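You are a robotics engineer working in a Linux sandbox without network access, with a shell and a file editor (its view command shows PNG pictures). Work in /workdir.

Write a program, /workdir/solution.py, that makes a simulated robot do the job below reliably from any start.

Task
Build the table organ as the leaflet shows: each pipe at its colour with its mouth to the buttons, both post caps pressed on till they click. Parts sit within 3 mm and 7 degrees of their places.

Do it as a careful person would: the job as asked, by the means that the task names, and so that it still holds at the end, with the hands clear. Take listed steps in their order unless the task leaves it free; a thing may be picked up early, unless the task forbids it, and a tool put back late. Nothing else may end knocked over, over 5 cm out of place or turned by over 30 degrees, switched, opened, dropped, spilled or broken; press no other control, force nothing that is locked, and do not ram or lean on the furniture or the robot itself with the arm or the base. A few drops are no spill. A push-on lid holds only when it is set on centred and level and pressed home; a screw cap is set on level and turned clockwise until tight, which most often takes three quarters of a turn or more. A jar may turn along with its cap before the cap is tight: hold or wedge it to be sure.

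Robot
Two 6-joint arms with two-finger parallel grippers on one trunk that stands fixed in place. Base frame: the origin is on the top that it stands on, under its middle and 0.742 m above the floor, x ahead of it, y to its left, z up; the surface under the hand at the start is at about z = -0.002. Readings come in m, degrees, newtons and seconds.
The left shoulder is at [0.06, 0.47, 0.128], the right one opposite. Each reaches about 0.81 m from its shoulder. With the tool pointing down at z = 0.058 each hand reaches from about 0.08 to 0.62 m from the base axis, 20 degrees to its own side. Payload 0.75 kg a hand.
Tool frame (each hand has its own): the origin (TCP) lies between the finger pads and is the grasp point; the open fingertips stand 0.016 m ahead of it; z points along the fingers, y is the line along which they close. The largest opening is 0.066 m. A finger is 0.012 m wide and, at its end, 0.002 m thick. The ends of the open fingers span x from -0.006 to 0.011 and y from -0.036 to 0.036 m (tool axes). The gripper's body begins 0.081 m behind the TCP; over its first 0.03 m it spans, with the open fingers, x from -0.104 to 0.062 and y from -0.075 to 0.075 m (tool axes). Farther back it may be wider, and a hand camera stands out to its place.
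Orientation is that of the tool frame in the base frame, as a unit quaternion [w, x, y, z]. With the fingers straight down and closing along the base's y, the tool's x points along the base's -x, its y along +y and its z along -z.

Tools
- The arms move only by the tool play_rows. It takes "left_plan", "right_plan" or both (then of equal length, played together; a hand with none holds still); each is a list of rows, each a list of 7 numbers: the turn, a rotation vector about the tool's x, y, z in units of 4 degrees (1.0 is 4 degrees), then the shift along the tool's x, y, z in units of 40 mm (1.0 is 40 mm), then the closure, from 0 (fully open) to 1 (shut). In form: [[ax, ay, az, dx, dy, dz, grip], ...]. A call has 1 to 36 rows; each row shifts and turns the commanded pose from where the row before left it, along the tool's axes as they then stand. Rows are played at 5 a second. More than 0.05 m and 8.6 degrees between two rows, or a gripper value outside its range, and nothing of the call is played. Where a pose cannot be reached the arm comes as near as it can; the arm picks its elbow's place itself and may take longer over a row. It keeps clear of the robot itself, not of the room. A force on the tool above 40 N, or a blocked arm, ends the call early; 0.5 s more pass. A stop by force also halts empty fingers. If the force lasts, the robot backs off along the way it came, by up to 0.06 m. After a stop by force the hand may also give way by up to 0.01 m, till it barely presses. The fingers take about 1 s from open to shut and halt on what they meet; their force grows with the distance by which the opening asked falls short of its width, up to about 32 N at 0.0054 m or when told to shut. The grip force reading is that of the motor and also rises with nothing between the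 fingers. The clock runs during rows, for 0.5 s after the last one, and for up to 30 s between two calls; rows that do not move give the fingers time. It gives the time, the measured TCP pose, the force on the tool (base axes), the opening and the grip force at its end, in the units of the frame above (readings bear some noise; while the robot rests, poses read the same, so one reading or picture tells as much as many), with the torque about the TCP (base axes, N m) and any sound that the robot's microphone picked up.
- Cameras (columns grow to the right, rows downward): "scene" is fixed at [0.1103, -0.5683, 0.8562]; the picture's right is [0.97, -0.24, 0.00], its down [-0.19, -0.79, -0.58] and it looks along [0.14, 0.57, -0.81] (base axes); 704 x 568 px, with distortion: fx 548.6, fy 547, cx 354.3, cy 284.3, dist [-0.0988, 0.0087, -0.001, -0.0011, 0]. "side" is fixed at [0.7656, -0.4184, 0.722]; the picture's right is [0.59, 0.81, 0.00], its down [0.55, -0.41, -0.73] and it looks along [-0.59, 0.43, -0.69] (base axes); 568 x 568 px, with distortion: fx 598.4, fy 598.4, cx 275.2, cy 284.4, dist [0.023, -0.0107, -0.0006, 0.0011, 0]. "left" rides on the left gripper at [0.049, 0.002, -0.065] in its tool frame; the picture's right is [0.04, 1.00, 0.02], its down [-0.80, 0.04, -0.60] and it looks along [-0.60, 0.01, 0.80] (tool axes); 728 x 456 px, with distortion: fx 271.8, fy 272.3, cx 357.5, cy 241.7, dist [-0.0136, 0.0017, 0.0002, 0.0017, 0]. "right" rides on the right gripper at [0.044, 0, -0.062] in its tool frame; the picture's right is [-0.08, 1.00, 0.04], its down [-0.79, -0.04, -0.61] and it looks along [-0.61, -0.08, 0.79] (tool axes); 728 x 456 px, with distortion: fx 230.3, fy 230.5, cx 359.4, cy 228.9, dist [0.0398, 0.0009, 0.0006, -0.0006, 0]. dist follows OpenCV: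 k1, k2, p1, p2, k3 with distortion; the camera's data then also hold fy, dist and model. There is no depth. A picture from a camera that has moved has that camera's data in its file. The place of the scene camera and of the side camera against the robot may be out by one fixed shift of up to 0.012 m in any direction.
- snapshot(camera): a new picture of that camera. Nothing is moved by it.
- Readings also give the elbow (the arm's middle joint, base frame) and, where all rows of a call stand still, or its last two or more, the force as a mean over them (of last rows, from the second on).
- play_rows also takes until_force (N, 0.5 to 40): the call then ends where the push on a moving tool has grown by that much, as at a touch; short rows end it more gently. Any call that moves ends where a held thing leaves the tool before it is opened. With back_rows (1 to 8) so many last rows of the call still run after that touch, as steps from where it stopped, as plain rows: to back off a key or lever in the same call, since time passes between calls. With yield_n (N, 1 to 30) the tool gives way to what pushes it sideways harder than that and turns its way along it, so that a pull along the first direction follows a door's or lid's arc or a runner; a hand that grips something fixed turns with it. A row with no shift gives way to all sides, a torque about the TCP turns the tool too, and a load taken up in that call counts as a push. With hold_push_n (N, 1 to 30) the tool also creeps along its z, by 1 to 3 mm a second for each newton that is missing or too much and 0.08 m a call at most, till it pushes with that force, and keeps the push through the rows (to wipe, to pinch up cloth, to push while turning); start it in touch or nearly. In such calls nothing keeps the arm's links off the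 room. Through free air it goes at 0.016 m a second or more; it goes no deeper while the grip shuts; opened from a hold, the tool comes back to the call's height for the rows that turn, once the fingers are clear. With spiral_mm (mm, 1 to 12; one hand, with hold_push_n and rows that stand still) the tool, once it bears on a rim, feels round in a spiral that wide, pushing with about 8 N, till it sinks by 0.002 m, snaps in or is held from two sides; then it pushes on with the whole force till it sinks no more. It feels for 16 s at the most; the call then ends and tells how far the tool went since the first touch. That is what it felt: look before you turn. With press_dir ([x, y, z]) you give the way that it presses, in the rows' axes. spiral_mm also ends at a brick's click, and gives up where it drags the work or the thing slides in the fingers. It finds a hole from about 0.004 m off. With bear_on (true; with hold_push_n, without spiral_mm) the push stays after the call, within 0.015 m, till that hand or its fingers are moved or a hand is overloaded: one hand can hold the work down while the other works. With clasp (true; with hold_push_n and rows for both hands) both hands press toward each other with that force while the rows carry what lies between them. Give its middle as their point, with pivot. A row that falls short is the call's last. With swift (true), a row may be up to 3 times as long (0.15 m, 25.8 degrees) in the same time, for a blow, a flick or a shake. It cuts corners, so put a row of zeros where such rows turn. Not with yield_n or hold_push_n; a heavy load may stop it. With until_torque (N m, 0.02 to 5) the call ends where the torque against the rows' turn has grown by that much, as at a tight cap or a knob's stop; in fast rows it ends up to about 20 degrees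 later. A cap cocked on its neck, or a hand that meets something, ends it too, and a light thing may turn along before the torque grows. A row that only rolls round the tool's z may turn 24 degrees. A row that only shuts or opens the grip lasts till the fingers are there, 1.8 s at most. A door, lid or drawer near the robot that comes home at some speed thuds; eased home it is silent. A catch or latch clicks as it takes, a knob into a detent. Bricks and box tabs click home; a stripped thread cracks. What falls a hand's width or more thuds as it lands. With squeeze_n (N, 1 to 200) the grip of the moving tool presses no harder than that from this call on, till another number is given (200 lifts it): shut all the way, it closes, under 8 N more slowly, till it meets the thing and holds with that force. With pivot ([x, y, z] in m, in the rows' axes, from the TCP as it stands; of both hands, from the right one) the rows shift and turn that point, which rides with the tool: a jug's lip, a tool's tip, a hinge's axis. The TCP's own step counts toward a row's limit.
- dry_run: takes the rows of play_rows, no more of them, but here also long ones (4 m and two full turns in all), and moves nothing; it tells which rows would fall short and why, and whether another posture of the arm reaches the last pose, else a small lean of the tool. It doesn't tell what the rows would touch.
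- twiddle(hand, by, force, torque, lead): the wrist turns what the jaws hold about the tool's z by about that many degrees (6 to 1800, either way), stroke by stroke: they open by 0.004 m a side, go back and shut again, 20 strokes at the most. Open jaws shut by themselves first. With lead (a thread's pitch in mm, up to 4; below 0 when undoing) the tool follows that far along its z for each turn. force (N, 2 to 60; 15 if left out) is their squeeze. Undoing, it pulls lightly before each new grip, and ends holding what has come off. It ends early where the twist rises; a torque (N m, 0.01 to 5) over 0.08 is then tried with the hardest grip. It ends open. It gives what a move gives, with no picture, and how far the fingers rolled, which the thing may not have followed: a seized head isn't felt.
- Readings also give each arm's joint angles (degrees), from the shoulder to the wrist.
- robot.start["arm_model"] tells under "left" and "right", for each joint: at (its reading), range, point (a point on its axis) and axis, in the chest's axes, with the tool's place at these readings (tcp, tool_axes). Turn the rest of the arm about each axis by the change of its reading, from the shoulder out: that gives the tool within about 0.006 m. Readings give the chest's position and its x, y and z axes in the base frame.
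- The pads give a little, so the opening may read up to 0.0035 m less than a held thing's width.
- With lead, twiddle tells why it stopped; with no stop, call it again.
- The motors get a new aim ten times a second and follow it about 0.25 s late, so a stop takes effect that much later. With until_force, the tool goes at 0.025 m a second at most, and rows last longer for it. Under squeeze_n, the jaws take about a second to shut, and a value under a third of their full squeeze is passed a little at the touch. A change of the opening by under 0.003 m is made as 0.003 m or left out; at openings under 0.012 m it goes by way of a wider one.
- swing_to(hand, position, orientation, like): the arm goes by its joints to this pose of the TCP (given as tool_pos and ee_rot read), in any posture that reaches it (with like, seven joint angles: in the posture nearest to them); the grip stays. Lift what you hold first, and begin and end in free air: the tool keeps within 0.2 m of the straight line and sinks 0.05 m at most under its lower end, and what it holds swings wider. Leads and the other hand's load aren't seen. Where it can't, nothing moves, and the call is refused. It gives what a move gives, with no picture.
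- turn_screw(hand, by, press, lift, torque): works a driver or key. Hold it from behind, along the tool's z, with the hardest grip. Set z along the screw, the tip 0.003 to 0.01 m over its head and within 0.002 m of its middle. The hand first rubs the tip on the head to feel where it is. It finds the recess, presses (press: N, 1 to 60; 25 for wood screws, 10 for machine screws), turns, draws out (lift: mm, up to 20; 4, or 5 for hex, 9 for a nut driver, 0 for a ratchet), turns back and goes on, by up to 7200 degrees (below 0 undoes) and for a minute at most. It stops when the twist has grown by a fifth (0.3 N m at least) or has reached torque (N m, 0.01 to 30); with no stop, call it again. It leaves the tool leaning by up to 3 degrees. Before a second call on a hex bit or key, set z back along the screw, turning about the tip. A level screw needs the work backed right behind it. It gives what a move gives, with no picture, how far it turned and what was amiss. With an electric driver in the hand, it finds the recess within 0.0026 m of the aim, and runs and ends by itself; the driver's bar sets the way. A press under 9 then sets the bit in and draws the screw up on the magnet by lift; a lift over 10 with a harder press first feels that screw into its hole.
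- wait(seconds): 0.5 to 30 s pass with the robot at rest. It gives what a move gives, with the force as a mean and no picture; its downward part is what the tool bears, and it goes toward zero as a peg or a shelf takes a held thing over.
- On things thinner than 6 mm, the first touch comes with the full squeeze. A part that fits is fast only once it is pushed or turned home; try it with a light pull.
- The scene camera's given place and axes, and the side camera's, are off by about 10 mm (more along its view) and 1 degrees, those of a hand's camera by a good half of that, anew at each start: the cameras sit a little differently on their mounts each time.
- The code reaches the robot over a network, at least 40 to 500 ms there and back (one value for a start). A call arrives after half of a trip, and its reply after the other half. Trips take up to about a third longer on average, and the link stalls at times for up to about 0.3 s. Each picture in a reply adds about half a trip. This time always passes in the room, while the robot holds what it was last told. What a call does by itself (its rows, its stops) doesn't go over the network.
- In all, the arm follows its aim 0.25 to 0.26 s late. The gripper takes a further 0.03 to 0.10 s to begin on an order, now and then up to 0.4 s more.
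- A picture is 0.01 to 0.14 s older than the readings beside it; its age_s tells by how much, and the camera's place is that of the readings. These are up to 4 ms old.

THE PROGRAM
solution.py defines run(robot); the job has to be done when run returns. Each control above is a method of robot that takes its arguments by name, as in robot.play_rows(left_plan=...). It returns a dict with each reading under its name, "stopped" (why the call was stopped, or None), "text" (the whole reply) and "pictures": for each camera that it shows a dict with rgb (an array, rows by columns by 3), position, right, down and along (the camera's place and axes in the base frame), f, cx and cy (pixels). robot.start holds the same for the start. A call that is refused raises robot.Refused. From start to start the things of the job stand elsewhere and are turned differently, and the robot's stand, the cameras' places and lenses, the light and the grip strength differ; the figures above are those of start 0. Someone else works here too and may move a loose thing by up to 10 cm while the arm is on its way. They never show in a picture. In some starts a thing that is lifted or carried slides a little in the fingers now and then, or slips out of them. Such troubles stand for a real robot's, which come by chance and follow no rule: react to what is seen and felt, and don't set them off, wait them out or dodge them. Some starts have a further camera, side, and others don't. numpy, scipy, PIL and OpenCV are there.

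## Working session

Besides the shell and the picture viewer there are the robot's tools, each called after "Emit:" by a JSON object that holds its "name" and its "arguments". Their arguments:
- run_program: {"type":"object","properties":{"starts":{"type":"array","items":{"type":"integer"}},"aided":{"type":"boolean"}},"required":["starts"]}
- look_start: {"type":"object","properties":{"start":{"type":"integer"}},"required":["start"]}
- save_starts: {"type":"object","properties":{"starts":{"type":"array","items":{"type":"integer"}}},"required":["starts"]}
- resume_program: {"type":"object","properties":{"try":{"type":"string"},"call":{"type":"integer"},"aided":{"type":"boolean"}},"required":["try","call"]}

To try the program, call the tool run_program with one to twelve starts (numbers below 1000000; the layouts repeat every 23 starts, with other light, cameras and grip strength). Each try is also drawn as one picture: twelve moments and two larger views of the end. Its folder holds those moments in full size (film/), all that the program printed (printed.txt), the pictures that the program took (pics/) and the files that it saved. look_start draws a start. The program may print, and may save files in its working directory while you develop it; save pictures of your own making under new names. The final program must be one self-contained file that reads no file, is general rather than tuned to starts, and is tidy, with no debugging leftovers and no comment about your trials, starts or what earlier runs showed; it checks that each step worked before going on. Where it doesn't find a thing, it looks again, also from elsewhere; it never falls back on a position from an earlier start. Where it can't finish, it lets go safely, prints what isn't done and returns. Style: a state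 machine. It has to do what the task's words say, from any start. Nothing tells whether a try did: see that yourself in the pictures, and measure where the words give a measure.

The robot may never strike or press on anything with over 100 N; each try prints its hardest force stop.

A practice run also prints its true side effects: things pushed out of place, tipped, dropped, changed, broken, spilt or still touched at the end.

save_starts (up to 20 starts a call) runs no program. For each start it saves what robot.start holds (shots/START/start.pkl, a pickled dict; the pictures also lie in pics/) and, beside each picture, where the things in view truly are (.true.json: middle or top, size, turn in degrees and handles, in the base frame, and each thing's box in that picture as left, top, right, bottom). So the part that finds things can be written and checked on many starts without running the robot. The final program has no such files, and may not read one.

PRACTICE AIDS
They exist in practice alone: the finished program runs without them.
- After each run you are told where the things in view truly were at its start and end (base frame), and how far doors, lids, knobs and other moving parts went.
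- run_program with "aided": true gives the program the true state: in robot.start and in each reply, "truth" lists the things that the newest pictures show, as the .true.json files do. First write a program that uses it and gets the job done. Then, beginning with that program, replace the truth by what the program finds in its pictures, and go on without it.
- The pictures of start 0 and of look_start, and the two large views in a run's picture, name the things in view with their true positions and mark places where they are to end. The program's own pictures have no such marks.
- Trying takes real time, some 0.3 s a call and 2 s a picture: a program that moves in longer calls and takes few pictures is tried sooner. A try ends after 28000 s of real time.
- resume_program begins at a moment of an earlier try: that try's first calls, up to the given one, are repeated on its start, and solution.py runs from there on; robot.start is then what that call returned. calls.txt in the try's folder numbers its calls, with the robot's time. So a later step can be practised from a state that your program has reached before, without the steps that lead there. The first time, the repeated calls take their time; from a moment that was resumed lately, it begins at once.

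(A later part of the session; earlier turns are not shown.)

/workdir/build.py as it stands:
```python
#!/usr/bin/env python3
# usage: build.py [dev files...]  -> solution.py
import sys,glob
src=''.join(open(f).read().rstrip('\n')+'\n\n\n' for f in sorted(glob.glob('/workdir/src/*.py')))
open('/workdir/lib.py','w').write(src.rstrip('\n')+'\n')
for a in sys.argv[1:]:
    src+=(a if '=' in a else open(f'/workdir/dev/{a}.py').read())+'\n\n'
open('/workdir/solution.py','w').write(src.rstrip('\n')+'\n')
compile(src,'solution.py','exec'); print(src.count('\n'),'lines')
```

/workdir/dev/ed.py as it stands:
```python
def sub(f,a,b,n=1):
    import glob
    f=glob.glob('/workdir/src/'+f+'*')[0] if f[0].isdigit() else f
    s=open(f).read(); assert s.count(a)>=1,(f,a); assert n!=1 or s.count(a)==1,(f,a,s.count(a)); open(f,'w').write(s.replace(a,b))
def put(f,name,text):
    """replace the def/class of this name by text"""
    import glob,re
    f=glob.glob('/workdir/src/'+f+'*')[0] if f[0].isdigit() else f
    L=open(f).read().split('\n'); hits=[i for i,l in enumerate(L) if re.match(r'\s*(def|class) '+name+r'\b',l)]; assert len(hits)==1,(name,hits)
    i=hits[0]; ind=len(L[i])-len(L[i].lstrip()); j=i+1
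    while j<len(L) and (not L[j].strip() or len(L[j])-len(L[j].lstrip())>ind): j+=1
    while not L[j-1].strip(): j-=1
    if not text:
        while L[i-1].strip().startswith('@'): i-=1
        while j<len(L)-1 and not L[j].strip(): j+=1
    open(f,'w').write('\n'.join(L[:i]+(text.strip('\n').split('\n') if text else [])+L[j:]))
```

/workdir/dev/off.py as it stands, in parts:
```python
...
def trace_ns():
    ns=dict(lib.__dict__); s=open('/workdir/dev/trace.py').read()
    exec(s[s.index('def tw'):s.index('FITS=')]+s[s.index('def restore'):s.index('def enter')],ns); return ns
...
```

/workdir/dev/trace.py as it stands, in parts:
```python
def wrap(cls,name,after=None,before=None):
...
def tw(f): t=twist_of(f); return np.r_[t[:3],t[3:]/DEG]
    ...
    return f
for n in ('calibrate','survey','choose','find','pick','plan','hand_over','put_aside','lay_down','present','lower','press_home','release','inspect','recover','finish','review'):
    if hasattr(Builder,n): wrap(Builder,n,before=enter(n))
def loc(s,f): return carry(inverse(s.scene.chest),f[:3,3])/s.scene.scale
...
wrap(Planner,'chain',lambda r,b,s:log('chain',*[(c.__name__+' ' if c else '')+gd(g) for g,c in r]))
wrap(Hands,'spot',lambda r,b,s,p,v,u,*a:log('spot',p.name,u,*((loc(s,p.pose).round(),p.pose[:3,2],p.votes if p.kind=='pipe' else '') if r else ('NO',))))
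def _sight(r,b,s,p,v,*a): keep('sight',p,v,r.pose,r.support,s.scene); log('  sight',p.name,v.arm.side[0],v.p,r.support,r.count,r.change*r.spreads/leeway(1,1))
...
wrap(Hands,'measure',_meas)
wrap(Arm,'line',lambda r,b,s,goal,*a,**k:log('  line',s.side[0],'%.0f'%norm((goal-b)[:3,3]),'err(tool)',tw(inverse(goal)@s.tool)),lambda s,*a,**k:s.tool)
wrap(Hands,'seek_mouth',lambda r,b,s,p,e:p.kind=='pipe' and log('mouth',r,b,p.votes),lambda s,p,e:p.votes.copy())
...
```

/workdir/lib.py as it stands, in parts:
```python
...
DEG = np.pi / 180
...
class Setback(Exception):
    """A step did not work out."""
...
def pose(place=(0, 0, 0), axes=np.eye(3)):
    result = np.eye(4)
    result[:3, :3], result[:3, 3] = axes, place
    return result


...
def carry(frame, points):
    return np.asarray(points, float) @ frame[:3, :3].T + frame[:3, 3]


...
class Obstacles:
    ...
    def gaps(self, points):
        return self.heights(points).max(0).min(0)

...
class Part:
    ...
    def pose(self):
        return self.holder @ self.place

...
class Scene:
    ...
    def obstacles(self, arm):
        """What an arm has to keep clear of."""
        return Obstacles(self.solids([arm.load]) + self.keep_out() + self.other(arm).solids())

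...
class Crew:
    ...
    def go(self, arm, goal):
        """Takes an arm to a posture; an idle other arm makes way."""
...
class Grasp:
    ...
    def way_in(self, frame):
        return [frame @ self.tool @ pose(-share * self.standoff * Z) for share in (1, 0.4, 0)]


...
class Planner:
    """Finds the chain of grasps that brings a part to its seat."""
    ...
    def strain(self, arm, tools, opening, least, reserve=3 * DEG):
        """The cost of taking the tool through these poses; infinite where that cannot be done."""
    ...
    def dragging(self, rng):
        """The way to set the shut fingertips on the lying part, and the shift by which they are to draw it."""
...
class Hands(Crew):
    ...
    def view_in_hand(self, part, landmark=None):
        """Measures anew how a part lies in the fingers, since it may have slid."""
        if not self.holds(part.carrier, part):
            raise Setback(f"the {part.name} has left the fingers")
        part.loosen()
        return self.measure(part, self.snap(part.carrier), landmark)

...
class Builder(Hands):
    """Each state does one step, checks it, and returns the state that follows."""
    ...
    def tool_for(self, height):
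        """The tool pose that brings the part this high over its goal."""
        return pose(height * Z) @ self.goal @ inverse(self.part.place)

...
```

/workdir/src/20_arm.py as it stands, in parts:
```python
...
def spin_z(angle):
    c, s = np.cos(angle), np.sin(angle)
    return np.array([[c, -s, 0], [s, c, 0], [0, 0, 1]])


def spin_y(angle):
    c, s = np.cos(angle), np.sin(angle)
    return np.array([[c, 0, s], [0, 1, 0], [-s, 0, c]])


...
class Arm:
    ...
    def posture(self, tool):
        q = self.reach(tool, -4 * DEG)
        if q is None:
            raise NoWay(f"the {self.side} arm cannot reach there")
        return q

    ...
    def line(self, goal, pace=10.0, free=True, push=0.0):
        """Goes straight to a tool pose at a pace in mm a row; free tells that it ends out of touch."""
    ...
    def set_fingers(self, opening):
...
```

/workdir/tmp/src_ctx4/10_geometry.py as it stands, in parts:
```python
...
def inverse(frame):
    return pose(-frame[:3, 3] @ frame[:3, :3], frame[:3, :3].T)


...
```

View /workdir/tmp/m.png

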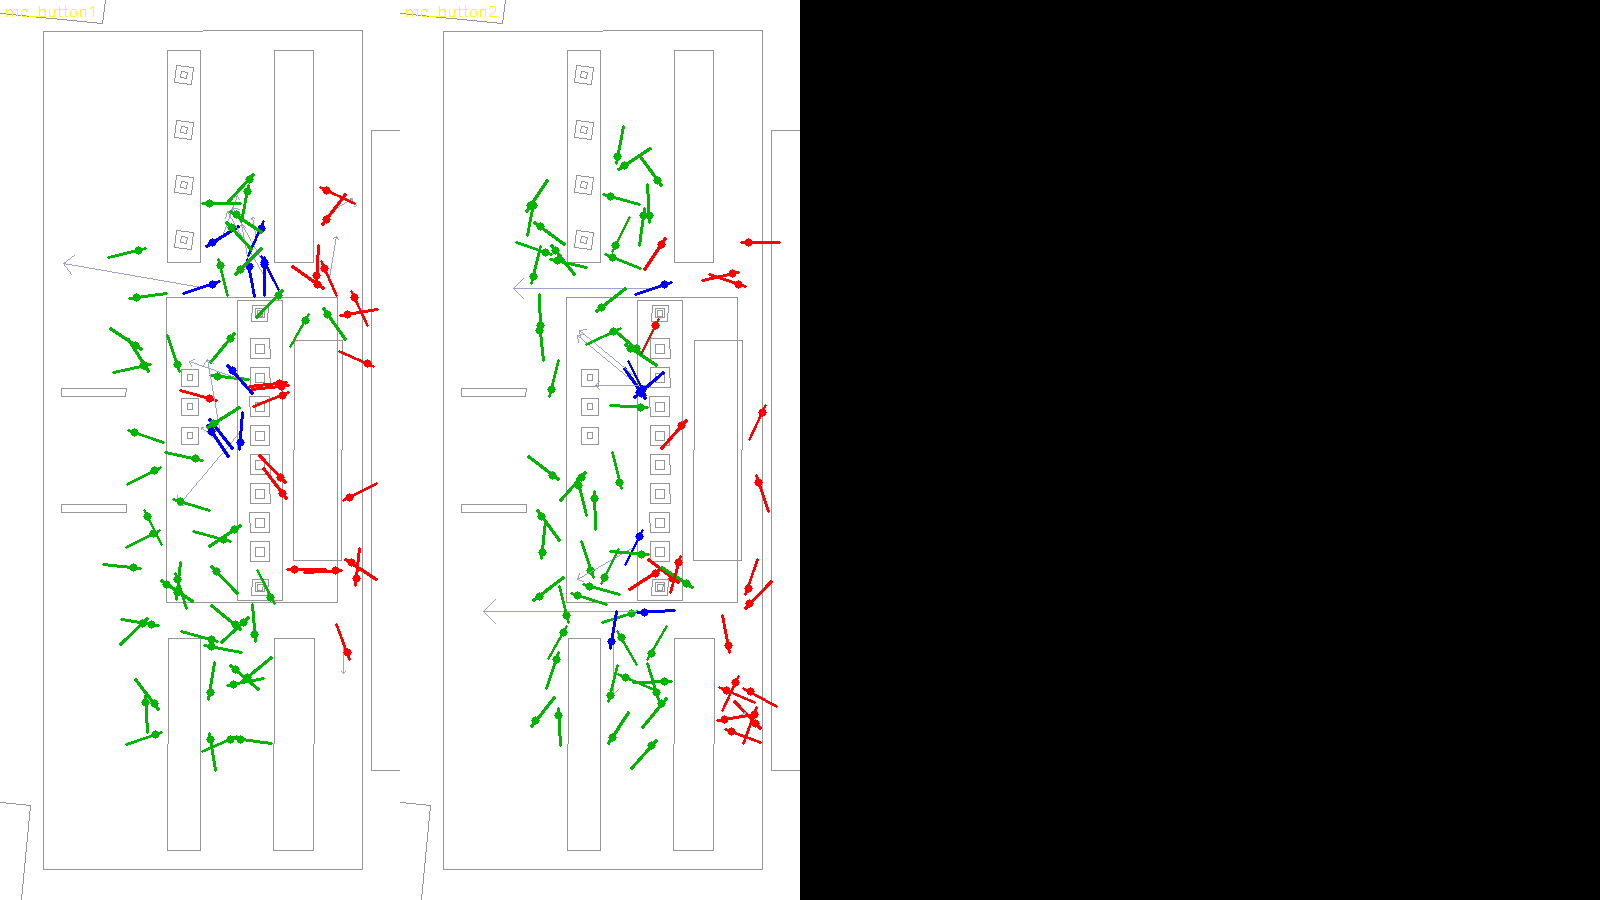

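```bash
cd /workdir; cat > dev/gap.py <<'E'
# practice only: lets each button fall once in the gap beside the chest or before the pipe row
_plan=Builder.plan; _pick=Builder.pick; LEFT=[]; DUE=[]
def plan(s):
    p,sc=s.part,s.scene
    if p.kind!='button' or p in LEFT or len(LEFT)>=6: return _plan(s)
    s.view_in_hand(p); pl=Planner(sc,p,s.seat); arm=p.carrier; O=[]
    x,y,z0=[(-70,170,-26),(-30,168,-26),(-60,170,-26),(-34,20,16),(-76,170,-26),(-5,168,-26)][len(LEFT)]
    for z in range(z0,z0+70,5):
        for tilt,az,roll in itertools.product((70,45),(0,180),range(0,360,20)):
            f=sc.chest@pose(sc.scale*np.array([x,y*arm.sign*(1 if z0<0 else -1),z]),spin_z(az*DEG)@spin_y(tilt*DEG)@spin_z(roll*DEG))@pose(-p.badge)
            if pl.obstacles.gaps(carry(f,p.shape.skin)).min()<1: continue
            O.append((pl.strain(arm,pl.held.way_in(f)+[pose(70*Z)@f@pl.held.tool],24,0)+s.rng.uniform(0,1),f))
        c,f=min(O,key=lambda o:o[0],default=(np.inf,0))
        if c<np.inf: break
    else: LEFT.append(p); return _plan(s)
    LEFT.append(p); DUE.append(p); s.goal=f
    s.go(arm,arm.posture(s.tool_for(70))); arm.line(s.tool_for(10),8); arm.line(s.tool_for(0),4)
    log('DROP',p.name,loc(s,p.pose),p.pose[:3,2]); arm.set_fingers(23); arm.set_fingers(0)
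    raise Setback('left in the gap')
def pick(s):
    if s.part in DUE:
        DUE.remove(s.part)
        with suppress(NoWay): Planner(s.scene,s.part,s.seat).dragging(s.rng); return s.drag
    return _pick(s)
Builder.plan=plan; Builder.pick=pick
E
./py - <<'E'
from ed import *
sub('/workdir/dev/trace.py',"'pick','plan',","'pick','drag','plan',")
sub('/workdir/dev/trace.py',"wrap(Hands,'spot',","wrap(Planner,'dragging',lambda r,b,s,rng:log('DRAGPLAN',r[0].arm.side,(s.part.pose@r[0].tool)[:3,2],'at',loc(s,s.part.pose@pose(s.part.badge)),'axis',s.part.pose[:3,2],'shift',r[1]))\nwrap(Hands,'spot',")
sub('/workdir/dev/trace.py',"'err(tool)',tw(inverse(goal)@s.tool))","'err(tool)',tw(inverse(goal)@s.tool),s.link.state[s.side+'_force'])")
E
python3 build.py rec trace gap "TMAX=2400" "ORDER='rb'"
```

```text
2695 lines
```

Emit:
{"name": "run_program", "arguments": {"starts": [129,133], "aided": true}}

```text
start 129: the program ran to its end; ended at 2401 s after 979 calls; force stops 0; side effects: none; picture: runs/039_start129/film.png
truly, at the start (base frame, m): pipe rack middle [0.246, 0.002, 0.019], turned 88.0 degrees; red tipped pipe middle [0.409, -0.263, 0.097], turned 85.0 degrees; organ button middle [0.376, 0.196, 0.025], turned -47.0 degrees; orange tipped pipe middle [0.4, -0.368, 0.088], turned 85.0 degrees; organ button middle [0.414, 0.221, 0.025], turned 159.0 degrees; yellow tipped pipe middle [0.464, 0.348, 0.081], turned -1.0 degrees; organ button middle [0.403, 0.274, 0.025], turned -167.0 degrees; green tipped pipe middle [0.405, -0.315, 0.077], turned 85.0 degrees; organ button middle [0.406, 0.369, 0.025], turned -46.0 degrees; teal tipped pipe middle [0.459, 0.295, 0.071], turned 85.0 degrees; organ button middle [0.382, -0.223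, 0.025], turned 163.0 degrees; blue tipped pipe middle [0.45, 0.19, 0.065], turned 88.0 degrees; organ button middle [0.325, -0.27, 0.025], turned -174.0 degrees; purple tipped pipe middle [0.414, -0.21, 0.06], turned 178.0 degrees; organ button middle [0.38, -0.279, 0.025], turned 65.0 degrees; white tipped pipe middle [0.455, 0.243, 0.058], turned -89.0 degrees
truly, at the end (base frame, m): pipe rack middle [0.396, -0.012, 0.107], turned 85.0 degrees; red tipped pipe middle [0.41, -0.263, 0.097], turned 85.0 degrees; organ button middle [0.383, 0.146, 0.025], turned 66.0 degrees; orange tipped pipe middle [0.4, -0.368, 0.088], turned 85.0 degrees; organ button middle [0.369, 0.172, 0.015], turned 124.0 degrees; yellow tipped pipe middle [0.464, 0.348, 0.081], turned -1.0 degrees; organ button middle [0.353, 0.152, 0.015], turned -83.0 degrees; green tipped pipe middle [0.405, -0.315, 0.077], turned 85.0 degrees; organ button middle [0.22, 0.135, 0.015], turned 158.0 degrees; teal tipped pipe middle [0.46, 0.295, 0.071], turned 85.0 degrees; organ button middle [0.33, 0.008, 0.053], turned -117.0 degrees; blue tipped pipe middle [0.45, 0.19, 0.065], turned 88.0 degrees; organ button middle [0.325, -0.048, 0.053], turned -146.0 degrees; purple tipped pipe middle [0.414, -0.21, 0.06], turned 178.0 degrees; organ button middle [0.323, -0.075, 0.053], turned -164.0 degrees; white tipped pipe middle [0.455, 0.243, 0.058], turned -89.0 degrees
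Setback: left in the gap
Setback: left in the gap
Setback: left in the gap
Setback: left in the gap
Setback: the white button could not be made out at its seat
Setback: the white button could not be made out at its seat
Setback: the white button was not seen in its place
Setback: the white button cannot be taken where it is
Setback: the white button cannot be taken where it is
Setback: the white button cannot be taken where it is
Setback: the white button cannot be taken where it is
Setback: the white button cannot be taken where it is
Setback: the white button cannot be taken where it is
Setback: the white button cannot be taken where it is
Setback: the white button cannot be taken where it is
Setback: the white button cannot be taken where it is
Setback: the white button cannot be taken where it is
Setback: the white button cannot be taken where it is
Setback: the white button cannot be taken where it is
Setback: the white button cannot be taken where it is
Setback: the white button cannot be taken where it is
Setback: the white button cannot be taken where it is
Setback: the white button cannot be taken where it is
Setback: the white button cannot be taken where it is
Setback: left in the gap
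Setback: left in the gap
Setback: the white button was not seen in its place
Setback: no way was found to bring the white button to its seat
Setback: no way was found to bring the white button to its seat
Setback: no way was found to bring the white button to its seat
Setback: the white button cannot be taken where it is
Setback: the white button cannot be taken where it is
Setback: the white button was not seen in its place
Setback: the white button cannot be taken where it is
ttr(self.robot, control)(**arguments)
                 ~~~~~~~~~~~~~~~~~~~~~~~~~~~~^^^^^^^^^^^^^
  File "solution.py", line 2569, in call
    if Rec.t>globals().get('TMAX',1e9): raise RuntimeError('time up')
                                        ^^^^^^^^^^^^^^^^^^^^^^^^^^^^^
RuntimeError: time up

start 133: the program ran to its end; ended at 2168 s after 1184 calls; force stops 1, the hardest at 46 N; side effects: none; picture: runs/039_start133/film.png
truly, at the start (base frame, m): pipe rack middle [0.237, -0.028, 0.013], turned 92.0 degrees; red tipped pipe middle [0.43, -0.217, 0.09], turned -82.0 degrees; organ button middle [0.356, 0.173, 0.019], turned -8.0 degrees; orange tipped pipe middle [0.416, 0.174, 0.081], turned -90.0 degrees; organ button middle [0.289, 0.224, 0.019], turned -66.0 degrees; yellow tipped pipe middle [0.432, -0.269, 0.074], turned 92.0 degrees; organ button middle [0.357, 0.246, 0.019], turned 112.0 degrees; green tipped pipe middle [0.436, -0.371, 0.07], turned 92.0 degrees; organ button middle [0.336, 0.341, 0.019], turned -87.0 degrees; teal tipped pipe middle [0.412, 0.277, 0.064], turned 94.0 degrees; organ button middle [0.328, -0.221, 0.019], turned 152.0 degrees; blue tipped pipe middle [0.41, 0.328, 0.059], turned 93.0 degrees; organ button middle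 [0.392, -0.246, 0.019], turned 178.0 degrees; purple tipped pipe middle [0.414, 0.225, 0.054], turned 92.0 degrees; organ button middle [0.314, -0.316, 0.019], turned 32.0 degrees; white tipped pipe middle [0.434, -0.32, 0.051], turned 92.0 degrees
truly, at the end (base frame, m): pipe rack middle [0.392, -0.025, 0.099], turned 93.0 degrees; red tipped pipe middle [0.43, -0.217, 0.09], turned -82.0 degrees; organ button middle [0.323, 0.039, 0.046], turned 175.0 degrees; orange tipped pipe middle [0.416, 0.174, 0.081], turned -90.0 degrees; organ button middle [0.326, -0.015, 0.046], turned 65.0 degrees; yellow tipped pipe middle [0.432, -0.269, 0.074], turned 92.0 degrees; organ button middle [0.339, 0.185, 0.01], turned 24.0 degrees; green tipped pipe middle [0.436, -0.371, 0.07], turned 92.0 degrees; organ button middle [0.322, 0.066, 0.046], turned 156.0 degrees; teal tipped pipe middle [0.412, 0.277, 0.064], turned 94.0 degrees; organ button middle [0.329, -0.069, 0.046], turned 122.0 degrees; blue tipped pipe middle [0.411, 0.328, 0.059], turned 93.0 degrees; organ button middle [0.33, -0.096, 0.046], turned -107.0 degrees; purple tipped pipe middle [0.414, 0.225, 0.054], turned 92.0 degrees; organ button middle [0.317, -0.186, 0.019], turned 179.0 degrees; white tipped pipe middle [0.434, -0.32, 0.051], turned 92.0 degrees
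Setback: left in the gap
Setback: left in the gap
Setback: the white button cannot be taken where it is
Setback: the white button cannot be taken where it is
Setback: the white button cannot be taken where it is
Setback: left in the gap
Setback: left in the gap
Setback: the white button did not go in
Setback: the white button was not seen in its place
Setback: the white button was not seen in its place
Setback: the white button was not seen in its place
Setback: the white button cannot be taken where it is
Setback: the white button cannot be taken where it is
Setback: left in the gap
Setback: the white button cannot be taken where it is
Setback: the right arm was stopped: stopped in row 10 (right hand): the force on the tool passed its limit at 46 N (the readings are from after the stop); the commanded pose is now the measured one
Setback: the white button was not seen in its place
Setback: the white button was not seen in its place
Setback: the white button was not seen in its place
Setback: the white button cannot be taken where it is
Setback: the white button was not seen in its place
Setback: the white button cannot be taken where it is
Setback: the white button cannot be taken where it is
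Setback: the white button cannot be taken where it is
Setback: the white button was not seen in its place
Setback: the white button was not seen in its place
Setback: the white button was not seen in its place
Setback: the white button was not seen in its place
Setback: the white button cannot be taken where it is
Setback: the white button cannot be taken where it is
Setback: the white button cannot be taken where it is
Not done: button 3, button 8, left cap, right cap, green pipe, yellow pipe, orange pipe, red pipe, teal pipe, blue pipe, purple pipe, white pipe
```

```bash
cd /workdir; cp tmp/final_c.py solution.py; ls runs | tail -6; for r in 039_start129 039_start133; do echo == $r; grep -E "DROP|DRAGPLAN|STOPPED|SETBACK" runs/$r/log.txt | cut -c1-190 | uniq -f3 -c | cut -c5-; done
```

```text
037_start143
037_start144
037_start152
037_start158
039_start129
039_start133
== 039_start129
  1  158  395.6 p48  DROP white button [-41.27 170.4  -27.06] [-0.94  0.08  0.34]
  1  190  468.1 p54  DROP white button [ -8.3  167.36 -23.25] [-0.7   0.06  0.71]
  1  222  545.5 p60  DROP white button [-30.88 169.5  -20.84] [-0.94  0.09  0.34]
  1  257  630.1 p66  DROP white button [ -3.48 -16.11  -2.67] [-0.93  0.08  0.35]
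  2  299  755.4 p81  SETBACK lower the white button could not be made out at its seat
  2  331  854.0 p88  DRAGPLAN left [ 0.18 -0.18 -0.97] at [-60.32 178.92 -36.52] axis [-0.86 -0.51  0.03] shift [23.19 32.59  0.  ]
  2  346  892.1 p91  DRAGPLAN left [-0.   -0.42 -0.91] at [-74.63 164.05 -37.54] axis [-0.96  0.27 -0.04] shift [-63.15  64.12   0.  ]
  1  362  932.8 p94  SETBACK dragging the white button cannot be taken where it is
  1  367  948.0 p95  SETBACK pick the white button was not seen in its place
  3  383  985.0 p99  SETBACK chain no way was found to bring the white button to its seat
  1  383  985.0 p99  DRAGPLAN left [-0.   -0.71 -0.71] at [-79.04 160.83 -35.74] axis [-0.99  0.1  -0.03] shift [-99.57   9.23   0.  ]
  1  396 1025.6 p101 SETBACK dragging the white button cannot be taken where it is
  3  396 1025.6 p101 SETBACK chain no way was found to bring the white button to its seat
  1  396 1025.6 p101 SETBACK dragging the white button cannot be taken where it is
  3  403 1042.5 p103 SETBACK chain no way was found to bring the white button to its seat
  1  403 1042.5 p103 SETBACK dragging the white button cannot be taken where it is
  3  410 1056.8 p105 SETBACK chain no way was found to bring the white button to its seat
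  1  410 1056.8 p105 SETBACK dragging the white button cannot be taken where it is
  3  417 1069.9 p107 SETBACK chain no way was found to bring the white button to its seat
  1  417 1069.9 p107 SETBACK dragging the white button cannot be taken where it is
  3  425 1091.7 p109 SETBACK chain no way was found to bring the white button to its seat
  1  425 1091.7 p109 SETBACK dragging the white button cannot be taken where it is
  3  432 1104.3 p111 SETBACK chain no way was found to bring the white button to its seat
  1  432 1104.3 p111 SETBACK dragging the white button cannot be taken where it is
  3  439 1116.5 p113 SETBACK chain no way was found to bring the white button to its seat
  1  439 1116.5 p113 SETBACK dragging the white button cannot be taken where it is
  3  446 1131.4 p115 SETBACK chain no way was found to bring the white button to its seat
  1  446 1131.4 p115 SETBACK dragging the white button cannot be taken where it is
  3  453 1145.8 p117 SETBACK chain no way was found to bring the white button to its seat
  1  453 1145.8 p117 SETBACK dragging the white button cannot be taken where it is
  3  460 1160.2 p119 SETBACK chain no way was found to bring the white button to its seat
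  1  460 1160.2 p119 SETBACK dragging the white button cannot be taken where it is
  3  467 1172.8 p121 SETBACK chain no way was found to bring the white button to its seat
  1  467 1172.8 p121 SETBACK dragging the white button cannot be taken where it is
  3  474 1187.9 p123 SETBACK chain no way was found to bring the white button to its seat
  1  474 1187.9 p123 SETBACK dragging the white button cannot be taken where it is
  3  481 1200.7 p125 SETBACK chain no way was found to bring the white button to its seat
  1  481 1200.7 p125 SETBACK dragging the white button cannot be taken where it is
  3  488 1216.2 p127 SETBACK chain no way was found to bring the white button to its seat
  1  488 1216.2 p127 SETBACK dragging the white button cannot be taken where it is
  3  495 1231.5 p129 SETBACK chain no way was found to bring the white button to its seat
  1  495 1231.5 p129 SETBACK dragging the white button cannot be taken where it is
  3  502 1244.6 p131 SETBACK chain no way was found to bring the white button to its seat
  1  502 1244.6 p131 SETBACK dragging the white button cannot be taken where it is
  3  509 1259.0 p133 SETBACK chain no way was found to bring the white button to its seat
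  1  509 1259.0 p133 SETBACK dragging the white button cannot be taken where it is
  1  529 1305.6 p137 DROP white button [ -47.8  -169.61  -25.54] [-0.93  0.09  0.35]
  1  560 1373.9 p143 DROP white button [  18.17 -170.24    2.4 ] [-0.71  0.07  0.7 ]
  1  581 1418.5 p148 DRAGPLAN right [-0.   -0.09 -1.  ] at [-119.14 -171.62  -35.2 ] axis [ 0.13 -0.99  0.06] shift [ -4.68 -49.78   0.  ]
  1  581 1418.5 p148 DRAGPLAN right [-0.08 -0.02 -1.  ] at [-119.14 -171.62  -35.2 ] axis [ 0.13 -0.99  0.06] shift [ -4.68 -49.78   0.  ]
  1  601 1469.7 p152 SETBACK pick the white button was not seen in its place
  2  639 1565.9 p164 DRAGPLAN right [ 0.41  0.11 -0.91] at [  -0.9  -184.32  -13.91] axis [-0.07 -0.99 -0.12] shift [ -80.65 -114.43    0.  ]
  3  643 1579.2 p165 SETBACK chain no way was found to bring the white button to its seat
  1  643 1579.2 p165 DRAGPLAN right [ 0.71 -0.   -0.71] at [   4.75 -194.96  -37.02] axis [-0.24 -0.97 -0.  ] shift [-57.46 -39.97   0.  ]
  3  659 1624.7 p168 SETBACK chain no way was found to bring the white button to its seat
  1  659 1624.7 p168 DRAGPLAN right [ 0.71  0.   -0.71] at [   5.83 -193.02  -37.64] axis [-0.26 -0.96  0.03] shift [-57.46 -39.97   0.  ]
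  7  723 1779.3 p187 SETBACK chain no way was found to bring the white button to its seat
  1  815 2005.8 p207 STOPPED play_rows stopped in row 3 (right hand): it sank and bears again, or is held from two sides; the commanded pose is now the measured one
  3  867 2119.8 p225 SETBACK chain no way was found to bring the white button to its seat
  1  867 2119.8 p225 SETBACK dragging the white button cannot be taken where it is
  3  874 2136.2 p227 SETBACK chain no way was found to bring the white button to its seat
  1  874 2136.2 p227 SETBACK dragging the white button cannot be taken where it is
  3  914 2240.8 p240 SETBACK chain no way was found to bring the white button to its seat
  1  914 2240.8 p240 DRAGPLAN right [ 0.82 -0.   -0.57] at [  26.2  -190.06   -0.7 ] axis [ 0.07  1.   -0.01] shift [-106.01 -106.12    0.  ]
  3  918 2254.3 p241 SETBACK chain no way was found to bring the white button to its seat
  1  918 2254.3 p241 DRAGPLAN right [-0.07 -0.25 -0.97] at [  53.42 -172.87   -8.18] axis [-0.01  1.    0.06] shift [11.46 16.39  0.  ]
  1  921 2264.6 p242 SETBACK drag the white button was not seen in its place
  3  974 2384.8 p259 SETBACK chain no way was found to bring the white button to its seat
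  1  974 2384.8 p259 SETBACK dragging the white button cannot be taken where it is
== 039_start133
  1  139  277.4 p42  STOPPED play_rows stopped in row 3 (right hand): it sank and bears again, or is held from two sides; the commanded pose is now the measured one
  1  159  310.4 p48  DROP white button [-49.   169.01 -39.37] [-0.71 -0.02  0.71]
  1  183  352.5 p54  STOPPED play_rows stopped in row 3 (left hand): it sank and bears again, or is held from two sides; the commanded pose is now the measured one
  1  203  383.1 p60  DROP white button [ -6.99 170.95 -27.39] [-0.71 -0.03  0.71]
  1  221  411.8 p64  SETBACK dragging the white button cannot be taken where it is
  3  221  411.8 p64  SETBACK chain no way was found to bring the white button to its seat
  1  221  411.8 p64  SETBACK dragging the white button cannot be taken where it is
  3  228  424.9 p66  SETBACK chain no way was found to bring the white button to its seat
  1  228  424.9 p66  SETBACK dragging the white button cannot be taken where it is
  3  235  436.9 p68  SETBACK chain no way was found to bring the white button to its seat
  1  235  436.9 p68  SETBACK dragging the white button cannot be taken where it is
  1  325  602.4 p94  DROP white button [-29.26 172.14 -31.6 ] [-0.94 -0.05  0.34]
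  1  358  659.9 p100 DROP white button [ -1.2  -15.76   0.3 ] [-0.94 -0.04  0.35]
  1  410  788.3 p119 SETBACK lower the white button did not go in
  1  422  814.1 p120 SETBACK dragging the white button cannot be taken where it is
  1  425  822.4 p121 SETBACK pick the white button was not seen in its place
  2  447  854.6 p127 DRAGPLAN left [ 0.09 -0.   -1.  ] at [-58.94 164.12 -35.01] axis [-0.97 -0.23  0.07] shift [-118.91   16.12    0.  ]
  2  498  959.0 p141 SETBACK pick the white button was not seen in its place
  3  546 1033.9 p153 SETBACK chain no way was found to bring the white button to its seat
  1  546 1033.9 p153 SETBACK dragging the white button cannot be taken where it is
  3  553 1046.0 p155 SETBACK chain no way was found to bring the white button to its seat
  1  553 1046.0 p155 SETBACK dragging the white button cannot be taken where it is
  2  566 1063.4 p159 SETBACK chain no way was found to bring the white button to its seat
  1  623 1187.8 p173 DROP white button [ -46.44 -171.16  -21.98] [-0.94 -0.03  0.34]
  1  643 1214.8 p177 SETBACK dragging the white button cannot be taken where it is
  3  643 1214.8 p177 SETBACK chain no way was found to bring the white button to its seat
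  1  643 1214.8 p177 SETBACK dragging the white button cannot be taken where it is
  1  698 1315.3 p191 STOPPED play_rows stopped in row 10 (right hand): the force on the tool passed its limit at 46 N (the readings are from after the stop); the commanded pose is now the measur
  1  698 1315.3 p191 SETBACK play the right arm was stopped: stopped in row 10 (right hand): the force on the tool passed its limit at 46 N (the readings are from after the stop); the commanded 
  2  731 1379.3 p201 STOPPED play_rows stopped in row 3 (right hand): it sank and bears again, or is held from two sides; the commanded pose is now the measured one
  3  797 1486.1 p225 SETBACK chain no way was found to bring the white button to its seat
  1  797 1486.1 p225 DRAGPLAN right [ 0.    0.42 -0.91] at [ -76.32 -164.89  -38.2 ] axis [-0.98  0.18 -0.05] shift [-58.57 -13.02   0.  ]
  3  822 1529.5 p231 SETBACK chain no way was found to bring the white button to its seat
  1  822 1529.5 p231 DRAGPLAN right [ 0.    0.26 -0.97] at [ -76.35 -166.45  -38.38] axis [-0.94  0.33  0.05] shift [-89.91  -3.97   0.  ]
  3  848 1576.3 p237 SETBACK chain no way was found to bring the white button to its seat
  1  848 1576.3 p237 DRAGPLAN right [ 0.09  0.   -1.  ] at [ -67.81 -164.34  -36.44] axis [-0.86  0.51  0.02] shift [-89.91  -3.97   0.  ]
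  2  877 1641.7 p243 SETBACK chain no way was found to bring the white button to its seat
  1  881 1654.2 p244 SETBACK pick the white button was not seen in its place
  2  890 1670.9 p246 SETBACK chain no way was found to bring the white button to its seat
  2  894 1682.8 p247 SETBACK pick the white button was not seen in its place
  3  949 1775.1 p263 SETBACK chain no way was found to bring the white button to its seat
  1  949 1775.1 p263 SETBACK dragging the white button cannot be taken where it is
  1  973 1814.4 p269 SETBACK pick the white button was not seen in its place
  3 1000 1852.5 p276 SETBACK chain no way was found to bring the white button to its seat
  1 1000 1852.5 p276 SETBACK dragging the white button cannot be taken where it is
  3 1007 1863.6 p278 SETBACK chain no way was found to bring the white button to its seat
  1 1007 1863.6 p278 SETBACK dragging the white button cannot be taken where it is
  3 1014 1873.2 p280 SETBACK chain no way was found to bring the white button to its seat
  1 1014 1873.2 p280 SETBACK dragging the white button cannot be taken where it is
  1 1025 1891.8 p283 SETBACK pick the white button was not seen in its place
  2 1068 1959.5 p296 SETBACK chain no way was found to bring the white button to its seat
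  3 1072 1971.6 p297 SETBACK pick the white button was not seen in its place
  3 1143 2089.7 p317 SETBACK chain no way was found to bring the white button to its seat
  1 1143 2089.7 p317 SETBACK dragging the white button cannot be taken where it is
  3 1152 2108.2 p319 SETBACK chain no way was found to bring the white button to its seat
  1 1152 2108.2 p319 SETBACK dragging the white button cannot be taken where it is
  3 1159 2120.6 p321 SETBACK chain no way was found to bring the white button to its seat
  1 1159 2120.6 p321 SETBACK dragging the white button cannot be taken where it is
```

```bash
cd /workdir; ./lg 039_start129 331 396 "TEXT|travel|  sight|chain" | cut -c1-170; echo; ./lg 039_start133 447 470 "TEXT|travel|  sight|chain" | cut -c1-170; echo;  ./lg 039_start133 685 699 "TEXT|  sight" | cut -c1-170; echo; ./lg 039_start133 797 877 "TEXT|travel|  sight|chain|STATE" | cut -c1-170
```

```text
331 p88 line l 28 err(tool) [-0.5 0.1 0.7 -0.2 0.0 0.0] [-0.8, 0.2, -3.0]
331 p88 DRAGPLAN left [0.1 -0.1 -0.9] at [-60.3 178.9 -36.5] axis [-0.8 -0.5 0.0] shift [23.1 32.5 0.]
331 p88 STATE drag button 4 cpu 72
331 p88 DRAGPLAN left [0.1 -0.1 -0.9] at [-60.3 178.9 -36.5] axis [-0.8 -0.5 0.0] shift [23.1 32.5 0.]
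334 p89 confirm True [1.2 -0.7 -0.8] [2.2 -3.7 0.0] [-34.0 196.6 -37.]
335 p89 grip l 0.00
336 p89 line l 19 err(tool) [0.1 -1.2 0.0 0.2 0.1 -0.4] [1.2, -0.1, 2.7]
337 p89 line l 11 err(tool) [-0.2 -0.6 -1.8 0.0 -0.5 0.1] [-2.5, 1.0, 7.3]
338 p89 line l 41 err(tool) [1.4 -0.3 0.7 -0.1 -0.2 0.0] [4.2, -5.1, -1.6]
339 p89 line l 29 err(tool) [0.3 -0.5 -0.5 -0.1 -0.4 0.0] [-0.9, 0.9, -4.1]
343 p90 confirm False [0. 0. 0.] [0. 0. 0.] [-13.1 232.7 -37.]
346 p91 confirm False [0. 0. 0.] [0. 0. 0.] [-13.1 232.7 -37.]
346 p91 DRAGPLAN left [-0. -0.4 -0.9] at [-74.6 164.0 -37.5] axis [-0.9 0.2 -0.0] shift [-63.1 64.1 0.]
346 p91 STATE drag button 4 cpu 76
346 p91 DRAGPLAN left [-0. -0.4 -0.9] at [-74.6 164.0 -37.5] axis [-0.9 0.2 -0.0] shift [-63.1 64.1 0.]
350 p92 confirm True [-8.2 -2.0 0.0] [-0.0 -0.4 -2.3] [-52.6 154.8 -36.0]
351 p92 grip l 0.00
352 p92 line l 19 err(tool) [0.2 0.0 0.4 -0.1 -0.1 -0.2] [0.0, -0.3, 2.7]
353 p92 line l 11 err(tool) [-0.0 -1.3 -1.3 0.1 0.2 0.1] [-4.3, 5.7, 5.5]
354 p92 line l 89 err(tool) [1.2 -1.0 -0.0 0.0 0.1 0.2] [4.7, -3.7, -0.9]
355 p92 line l 28 err(tool) [1.0 -1.1 -0.9 0.1 0.2 0.2] [-0.6, 0.1, -3.3]
359 p93 confirm False [0. 0. 0.] [0. 0. 0.] [-124.6 215.2 -36.0]
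362 p94 confirm False [0. 0. 0.] [0. 0. 0.] [-124.6 215.2 -36.0]
362 p94 SETBACK dragging the white button cannot be taken where it is
362 p94 STATE pick button 4 cpu 78
367 p95 confirm False [0. 0. 0.] [0. 0. 0.] [-163.5 149.7 -43.8]
367 p95 SETBACK pick the white button was not seen in its place
367 p95 STATE recover button 4 cpu 80
371 p96 board [-0.0 0.3 0. 0. 0. 0.1]
380 p98 spot white button True [-76. 167. -51.] [-0. -0.0 1.] 
383 p99 confirm True [8.3 -6.2 -2.7] [-9.4 -91.5 -4.6] [-48.0 160.4 -34.6]
383 p99 STATE pick button 3 cpu 83
383 p99 STATE drag button 3 cpu 86
383 p99 DRAGPLAN left [-0. -0.7 -0.7] at [-79.0 160.8 -35.7] axis [-0.9 0.1 -0.0] shift [-99.5 9.2 0.]
387 p100 confirm True [0.2 -0.3 -0.7] [-0.0 -0.1 1.9] [-47.7 160.7 -35.3]
388 p100 grip l 0.00
389 p100 line l 18 err(tool) [0.5 -0.5 0.1 0.1 0.1 0.0] [1.0, 0.4, 2.4]
390 p100 line l 11 err(tool) [0.3 -0.7 -1.4 0.0 -0.1 -0.0] [-6.5, 7.5, 7.4]
391 p100 line l 99 err(tool) [0.2 0.0 1.5 -0.0 -0.0 0.2] [4.6, -3.8, -2.1]
392 p100 line l 30 err(tool) [-0.6 -0.3 1.3 -0.1 -0.2 0.1] [4.2, -3.5, -3.4]
396 p101 confirm True [-30.7 -22.3 -1.2] [-2.4 5.2 74.4] [-196.2 152.5 -38.4]
396 p101 SETBACK dragging the white button cannot be taken where it is
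396 p101 STATE pick button 3 cpu 88
396 p101 STATE drag button 3 cpu 90
396 p101 SETBACK dragging the white button cannot be taken where it is
396 p101 STATE recover button 3 cpu 90

447 p127 confirm True [-12.5 4.6 -1.6] [-25.4 87.3 -1.8] [-208.6 138.4 -35.2]
447 p127 DRAGPLAN left [0.0 -0. -1.] at [-58.9 164.1 -35.0] axis [-0.9 -0.2 0.0] shift [-118.9 16.1 0.]
447 p127 STATE drag button 2 cpu 117
447 p127 DRAGPLAN left [0.0 -0. -1.] at [-58.9 164.1 -35.0] axis [-0.9 -0.2 0.0] shift [-118.9 16.1 0.]
452 p128 confirm True [0.0 -0.4 -0.8] [0.5 -2.2 -0.1] [-28.5 169.6 -37.4]
453 p128 grip l 0.00
454 p128 line l 19 err(tool) [1.0 -0.2 0.8 0.0 -0. -0.3] [0.7, -0.3, 1.5]
455 p128 line l 10 err(tool) [-1.1 -0.9 -1.2 0.1 -0.1 0.4] [-0.5, 1.5, 4.6]
457 p128 line l 119 err(tool) [-0.4 -1.1 1.0 0.2 0.2 0.4] [3.0, -6.0, -1.9]
458 p128 line l 29 err(tool) [0.3 -1.4 1.1 0.3 0.2 0.1] [0.6, 0.0, -3.9]
462 p129 confirm False [0. 0. 0.] [0. 0. 0.] [-155.2 191.9 -37.4]
465 p130 confirm False [0. 0. 0.] [0. 0. 0.] [-155.2 191.9 -37.4]
465 p130 STATE pick button 2 cpu 120
469 p131 confirm True [-0.6 -0.5 -0.0] [-0.4 1.3 -0.8] [-209.3 138.1 -34.8]
470 p131 line l 17 err(tool) [0.3 0.8 -1.5 -0.1 0.2 -0.1] [0.5, 0.9, 2.8]

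685 p189 confirm True [13.0 -14.5 -7.4] [4.5 -3.1 -95.7] [-46.1 -173.5 -36.5]
685 p189 STATE pick button 5 cpu 171
685 p189 chain r(h29 p30 a-30)
688 p189 travel r 3 [42. -5. 134. -39. 43. 98.] err [0.6 -0.4 0.6]
689 p190 confirm True [1.4 -0.8 -3.3] [-2.2 3.7 0.2] [-35.9 -326.3 -45.7]
690 p190 line r 21 err(tool) [1.9 -0.8 0.1 -0.1 0.0 -0.1] [-4.6, -2.4, 1.0]
691 p190 line r 11 err(tool) [0.2 -0.4 0.3 0.1 0.1 -0.1] [-4.6, -2.2, 1.4]
692 p190 grip r 15.10
693 p190 line r 35 err(tool) [-1.3 0.2 -0.2 0.1 -0.1 0.4] [-0.1, 1.4, -4.7]
697 p191 travel r 4 [61. 10. 108. -53. 61. -117.] err [-1.3 0.2 -0.4]
698 p191 STOPPED play_rows stopped in row 10 (right hand): the force on the tool passed its limit at 46 N (the readings are from after the stop); the commanded pose is no
698 p191 SETBACK play the right arm was stopped: stopped in row 10 (right hand): the force on the tool passed its limit at 46 N (the readings are from after the stop); th
698 p191 STATE recover button 5 cpu 173

797 p225 board [-0.3 -1.2 0. 0. 0. 0.2]
797 p225 measure l [0.2 0.1 -14.8 1.8 -2.1 75.3] d [0.1 -0.1 -0.1] doubt 1.75
797 p225 measure r [-0.7 1.2 -14.4 1.7 -2.1 75.3] d [0.4 -0.0 -0.5] doubt 0.56
797 p225 DRAGPLAN right [0. 0.4 -0.9] at [-76.3 -164.8 -38.2] axis [-0.9 0.1 -0.0] shift [-58.5 -13.0 0.]
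801 p226 confirm True [-0.5 0.3 1.1] [0.5 3.2 1.5] [-46.6 -171.0 -36.4]
802 p226 grip r 0.00
803 p226 line r 15 err(tool) [1.6 1.8 0.3 -0.0 0.2 0.1] [-4.6, -3.0, 0.6]
804 p226 line r 11 err(tool) [0.3 -1.5 -0.6 0.0 0.3 -0.0] [-4.2, -3.7, 3.4]
805 p226 line r 61 err(tool) [-0.5 -3.6 -0. 0.0 0.0 0.0] [4.6, 3.2, -2.6]
806 p226 line r 28 err(tool) [-0.6 0.1 2.4 -0.1 0.1 0.2] [1.1, 1.7, -3.4]
810 p227 confirm False [0. 0. 0.] [0. 0. 0.] [-110.0 -182.2 -36.4]
813 p228 confirm False [0. 0. 0.] [0. 0. 0.] [-110.0 -182.2 -36.4]
819 p230 spot white button True NO
819 p230 spot white button False [-48. -178. -40.] [-0.9 0.3 0.0] 
822 p231 confirm True [0.4 0.6 -0.4] [-0.6 -1.8 -0.5] [-47.6 -177.9 -39.9]
822 p231 DRAGPLAN right [0. 0.2 -0.9] at [-76.3 -166.4 -38.3] axis [-0.9 0.3 0.0] shift [-89.9 -3.9 0.]
827 p232 confirm True [0.3 -1.3 1.9] [-0.7 -1.7 -1.9] [-47.5 -179.9 -37.2]
828 p232 grip r 0.00
829 p232 line r 16 err(tool) [-1.4 0.5 -0.0 0.1 0.4 0.0] [1.7, 0.5, 2.5]
830 p232 line r 11 err(tool) [-0.0 -0.5 0.0 -0.0 0.0 0.1] [-2.4, -2.2, 5.0]
831 p232 line r 89 err(tool) [-0.1 1.3 3.2 -0.0 -0.3 0.0] [2.6, 3.3, -3.1]
832 p232 line r 31 err(tool) [0.0 0.2 2.7 -0.1 -0.4 0.2] [-0.3, -0.2, -3.5]
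836 p233 confirm False [0. 0. 0.] [0. 0. 0.] [-144.0 -179.9 -37.2]
839 p234 confirm False [0. 0. 0.] [0. 0. 0.] [-144.0 -179.9 -37.2]
845 p236 spot white button True NO
845 p236 spot white button False [-52. -141. -31.] [-0.4 -0.8 -0.0] 
848 p237 confirm True [3.9 -12.4 -4.4] [1.3 5.5 -92.0] [-41.9 -181.4 -37.0]
848 p237 DRAGPLAN right [0.0 0. -1.] at [-67.8 -164.3 -36.4] axis [-0.8 0.5 0.0] shift [-89.9 -3.9 0.]
853 p238 confirm True [-1.4 0.0 -2.3] [2.2 3.7 -1.3] [-43.7 -181.6 -41.0]
854 p238 grip r 0.00
855 p238 line r 19 err(tool) [-0.7 -1.2 -1.3 0.2 0.2 -0.2] [-0.9, 1.7, 2.7]
856 p238 line r 13 err(tool) [0.7 -0.2 -1.6 0.2 0.1 -0.0] [0.3, 0.7, 11.2]
857 p238 line r 91 err(tool) [0.5 0.3 0.7 -0.3 -0.4 0.3] [4.5, 3.9, -1.0]
858 p238 line r 29 err(tool) [0.2 -0.1 -0.6 -0.2 -0.0 0.3] [1.3, 1.3, -2.9]
862 p239 confirm False [0. 0. 0.] [0. 0. 0.] [-140.3 -181.6 -41.0]
865 p240 confirm False [0. 0. 0.] [0. 0. 0.] [-140.3 -181.6 -41.0]
871 p242 spot white button True NO
871 p242 spot white button False [-88. -189. -22.] [0. 1. -0.0] 
877 p243 confirm True [-1.2 1.7 5.3] [-79.8 -0.8 -12.1] [-90.8 -169.7 0.8]
```

```bash
cd /workdir; ./py dev/vf.py 039_start129 4 440 88:110 89:110 90:110 91:110 92:110 93:110 99:110 100:110 101:110 165:110 166:110 168:110
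```

```text
(no output)
```

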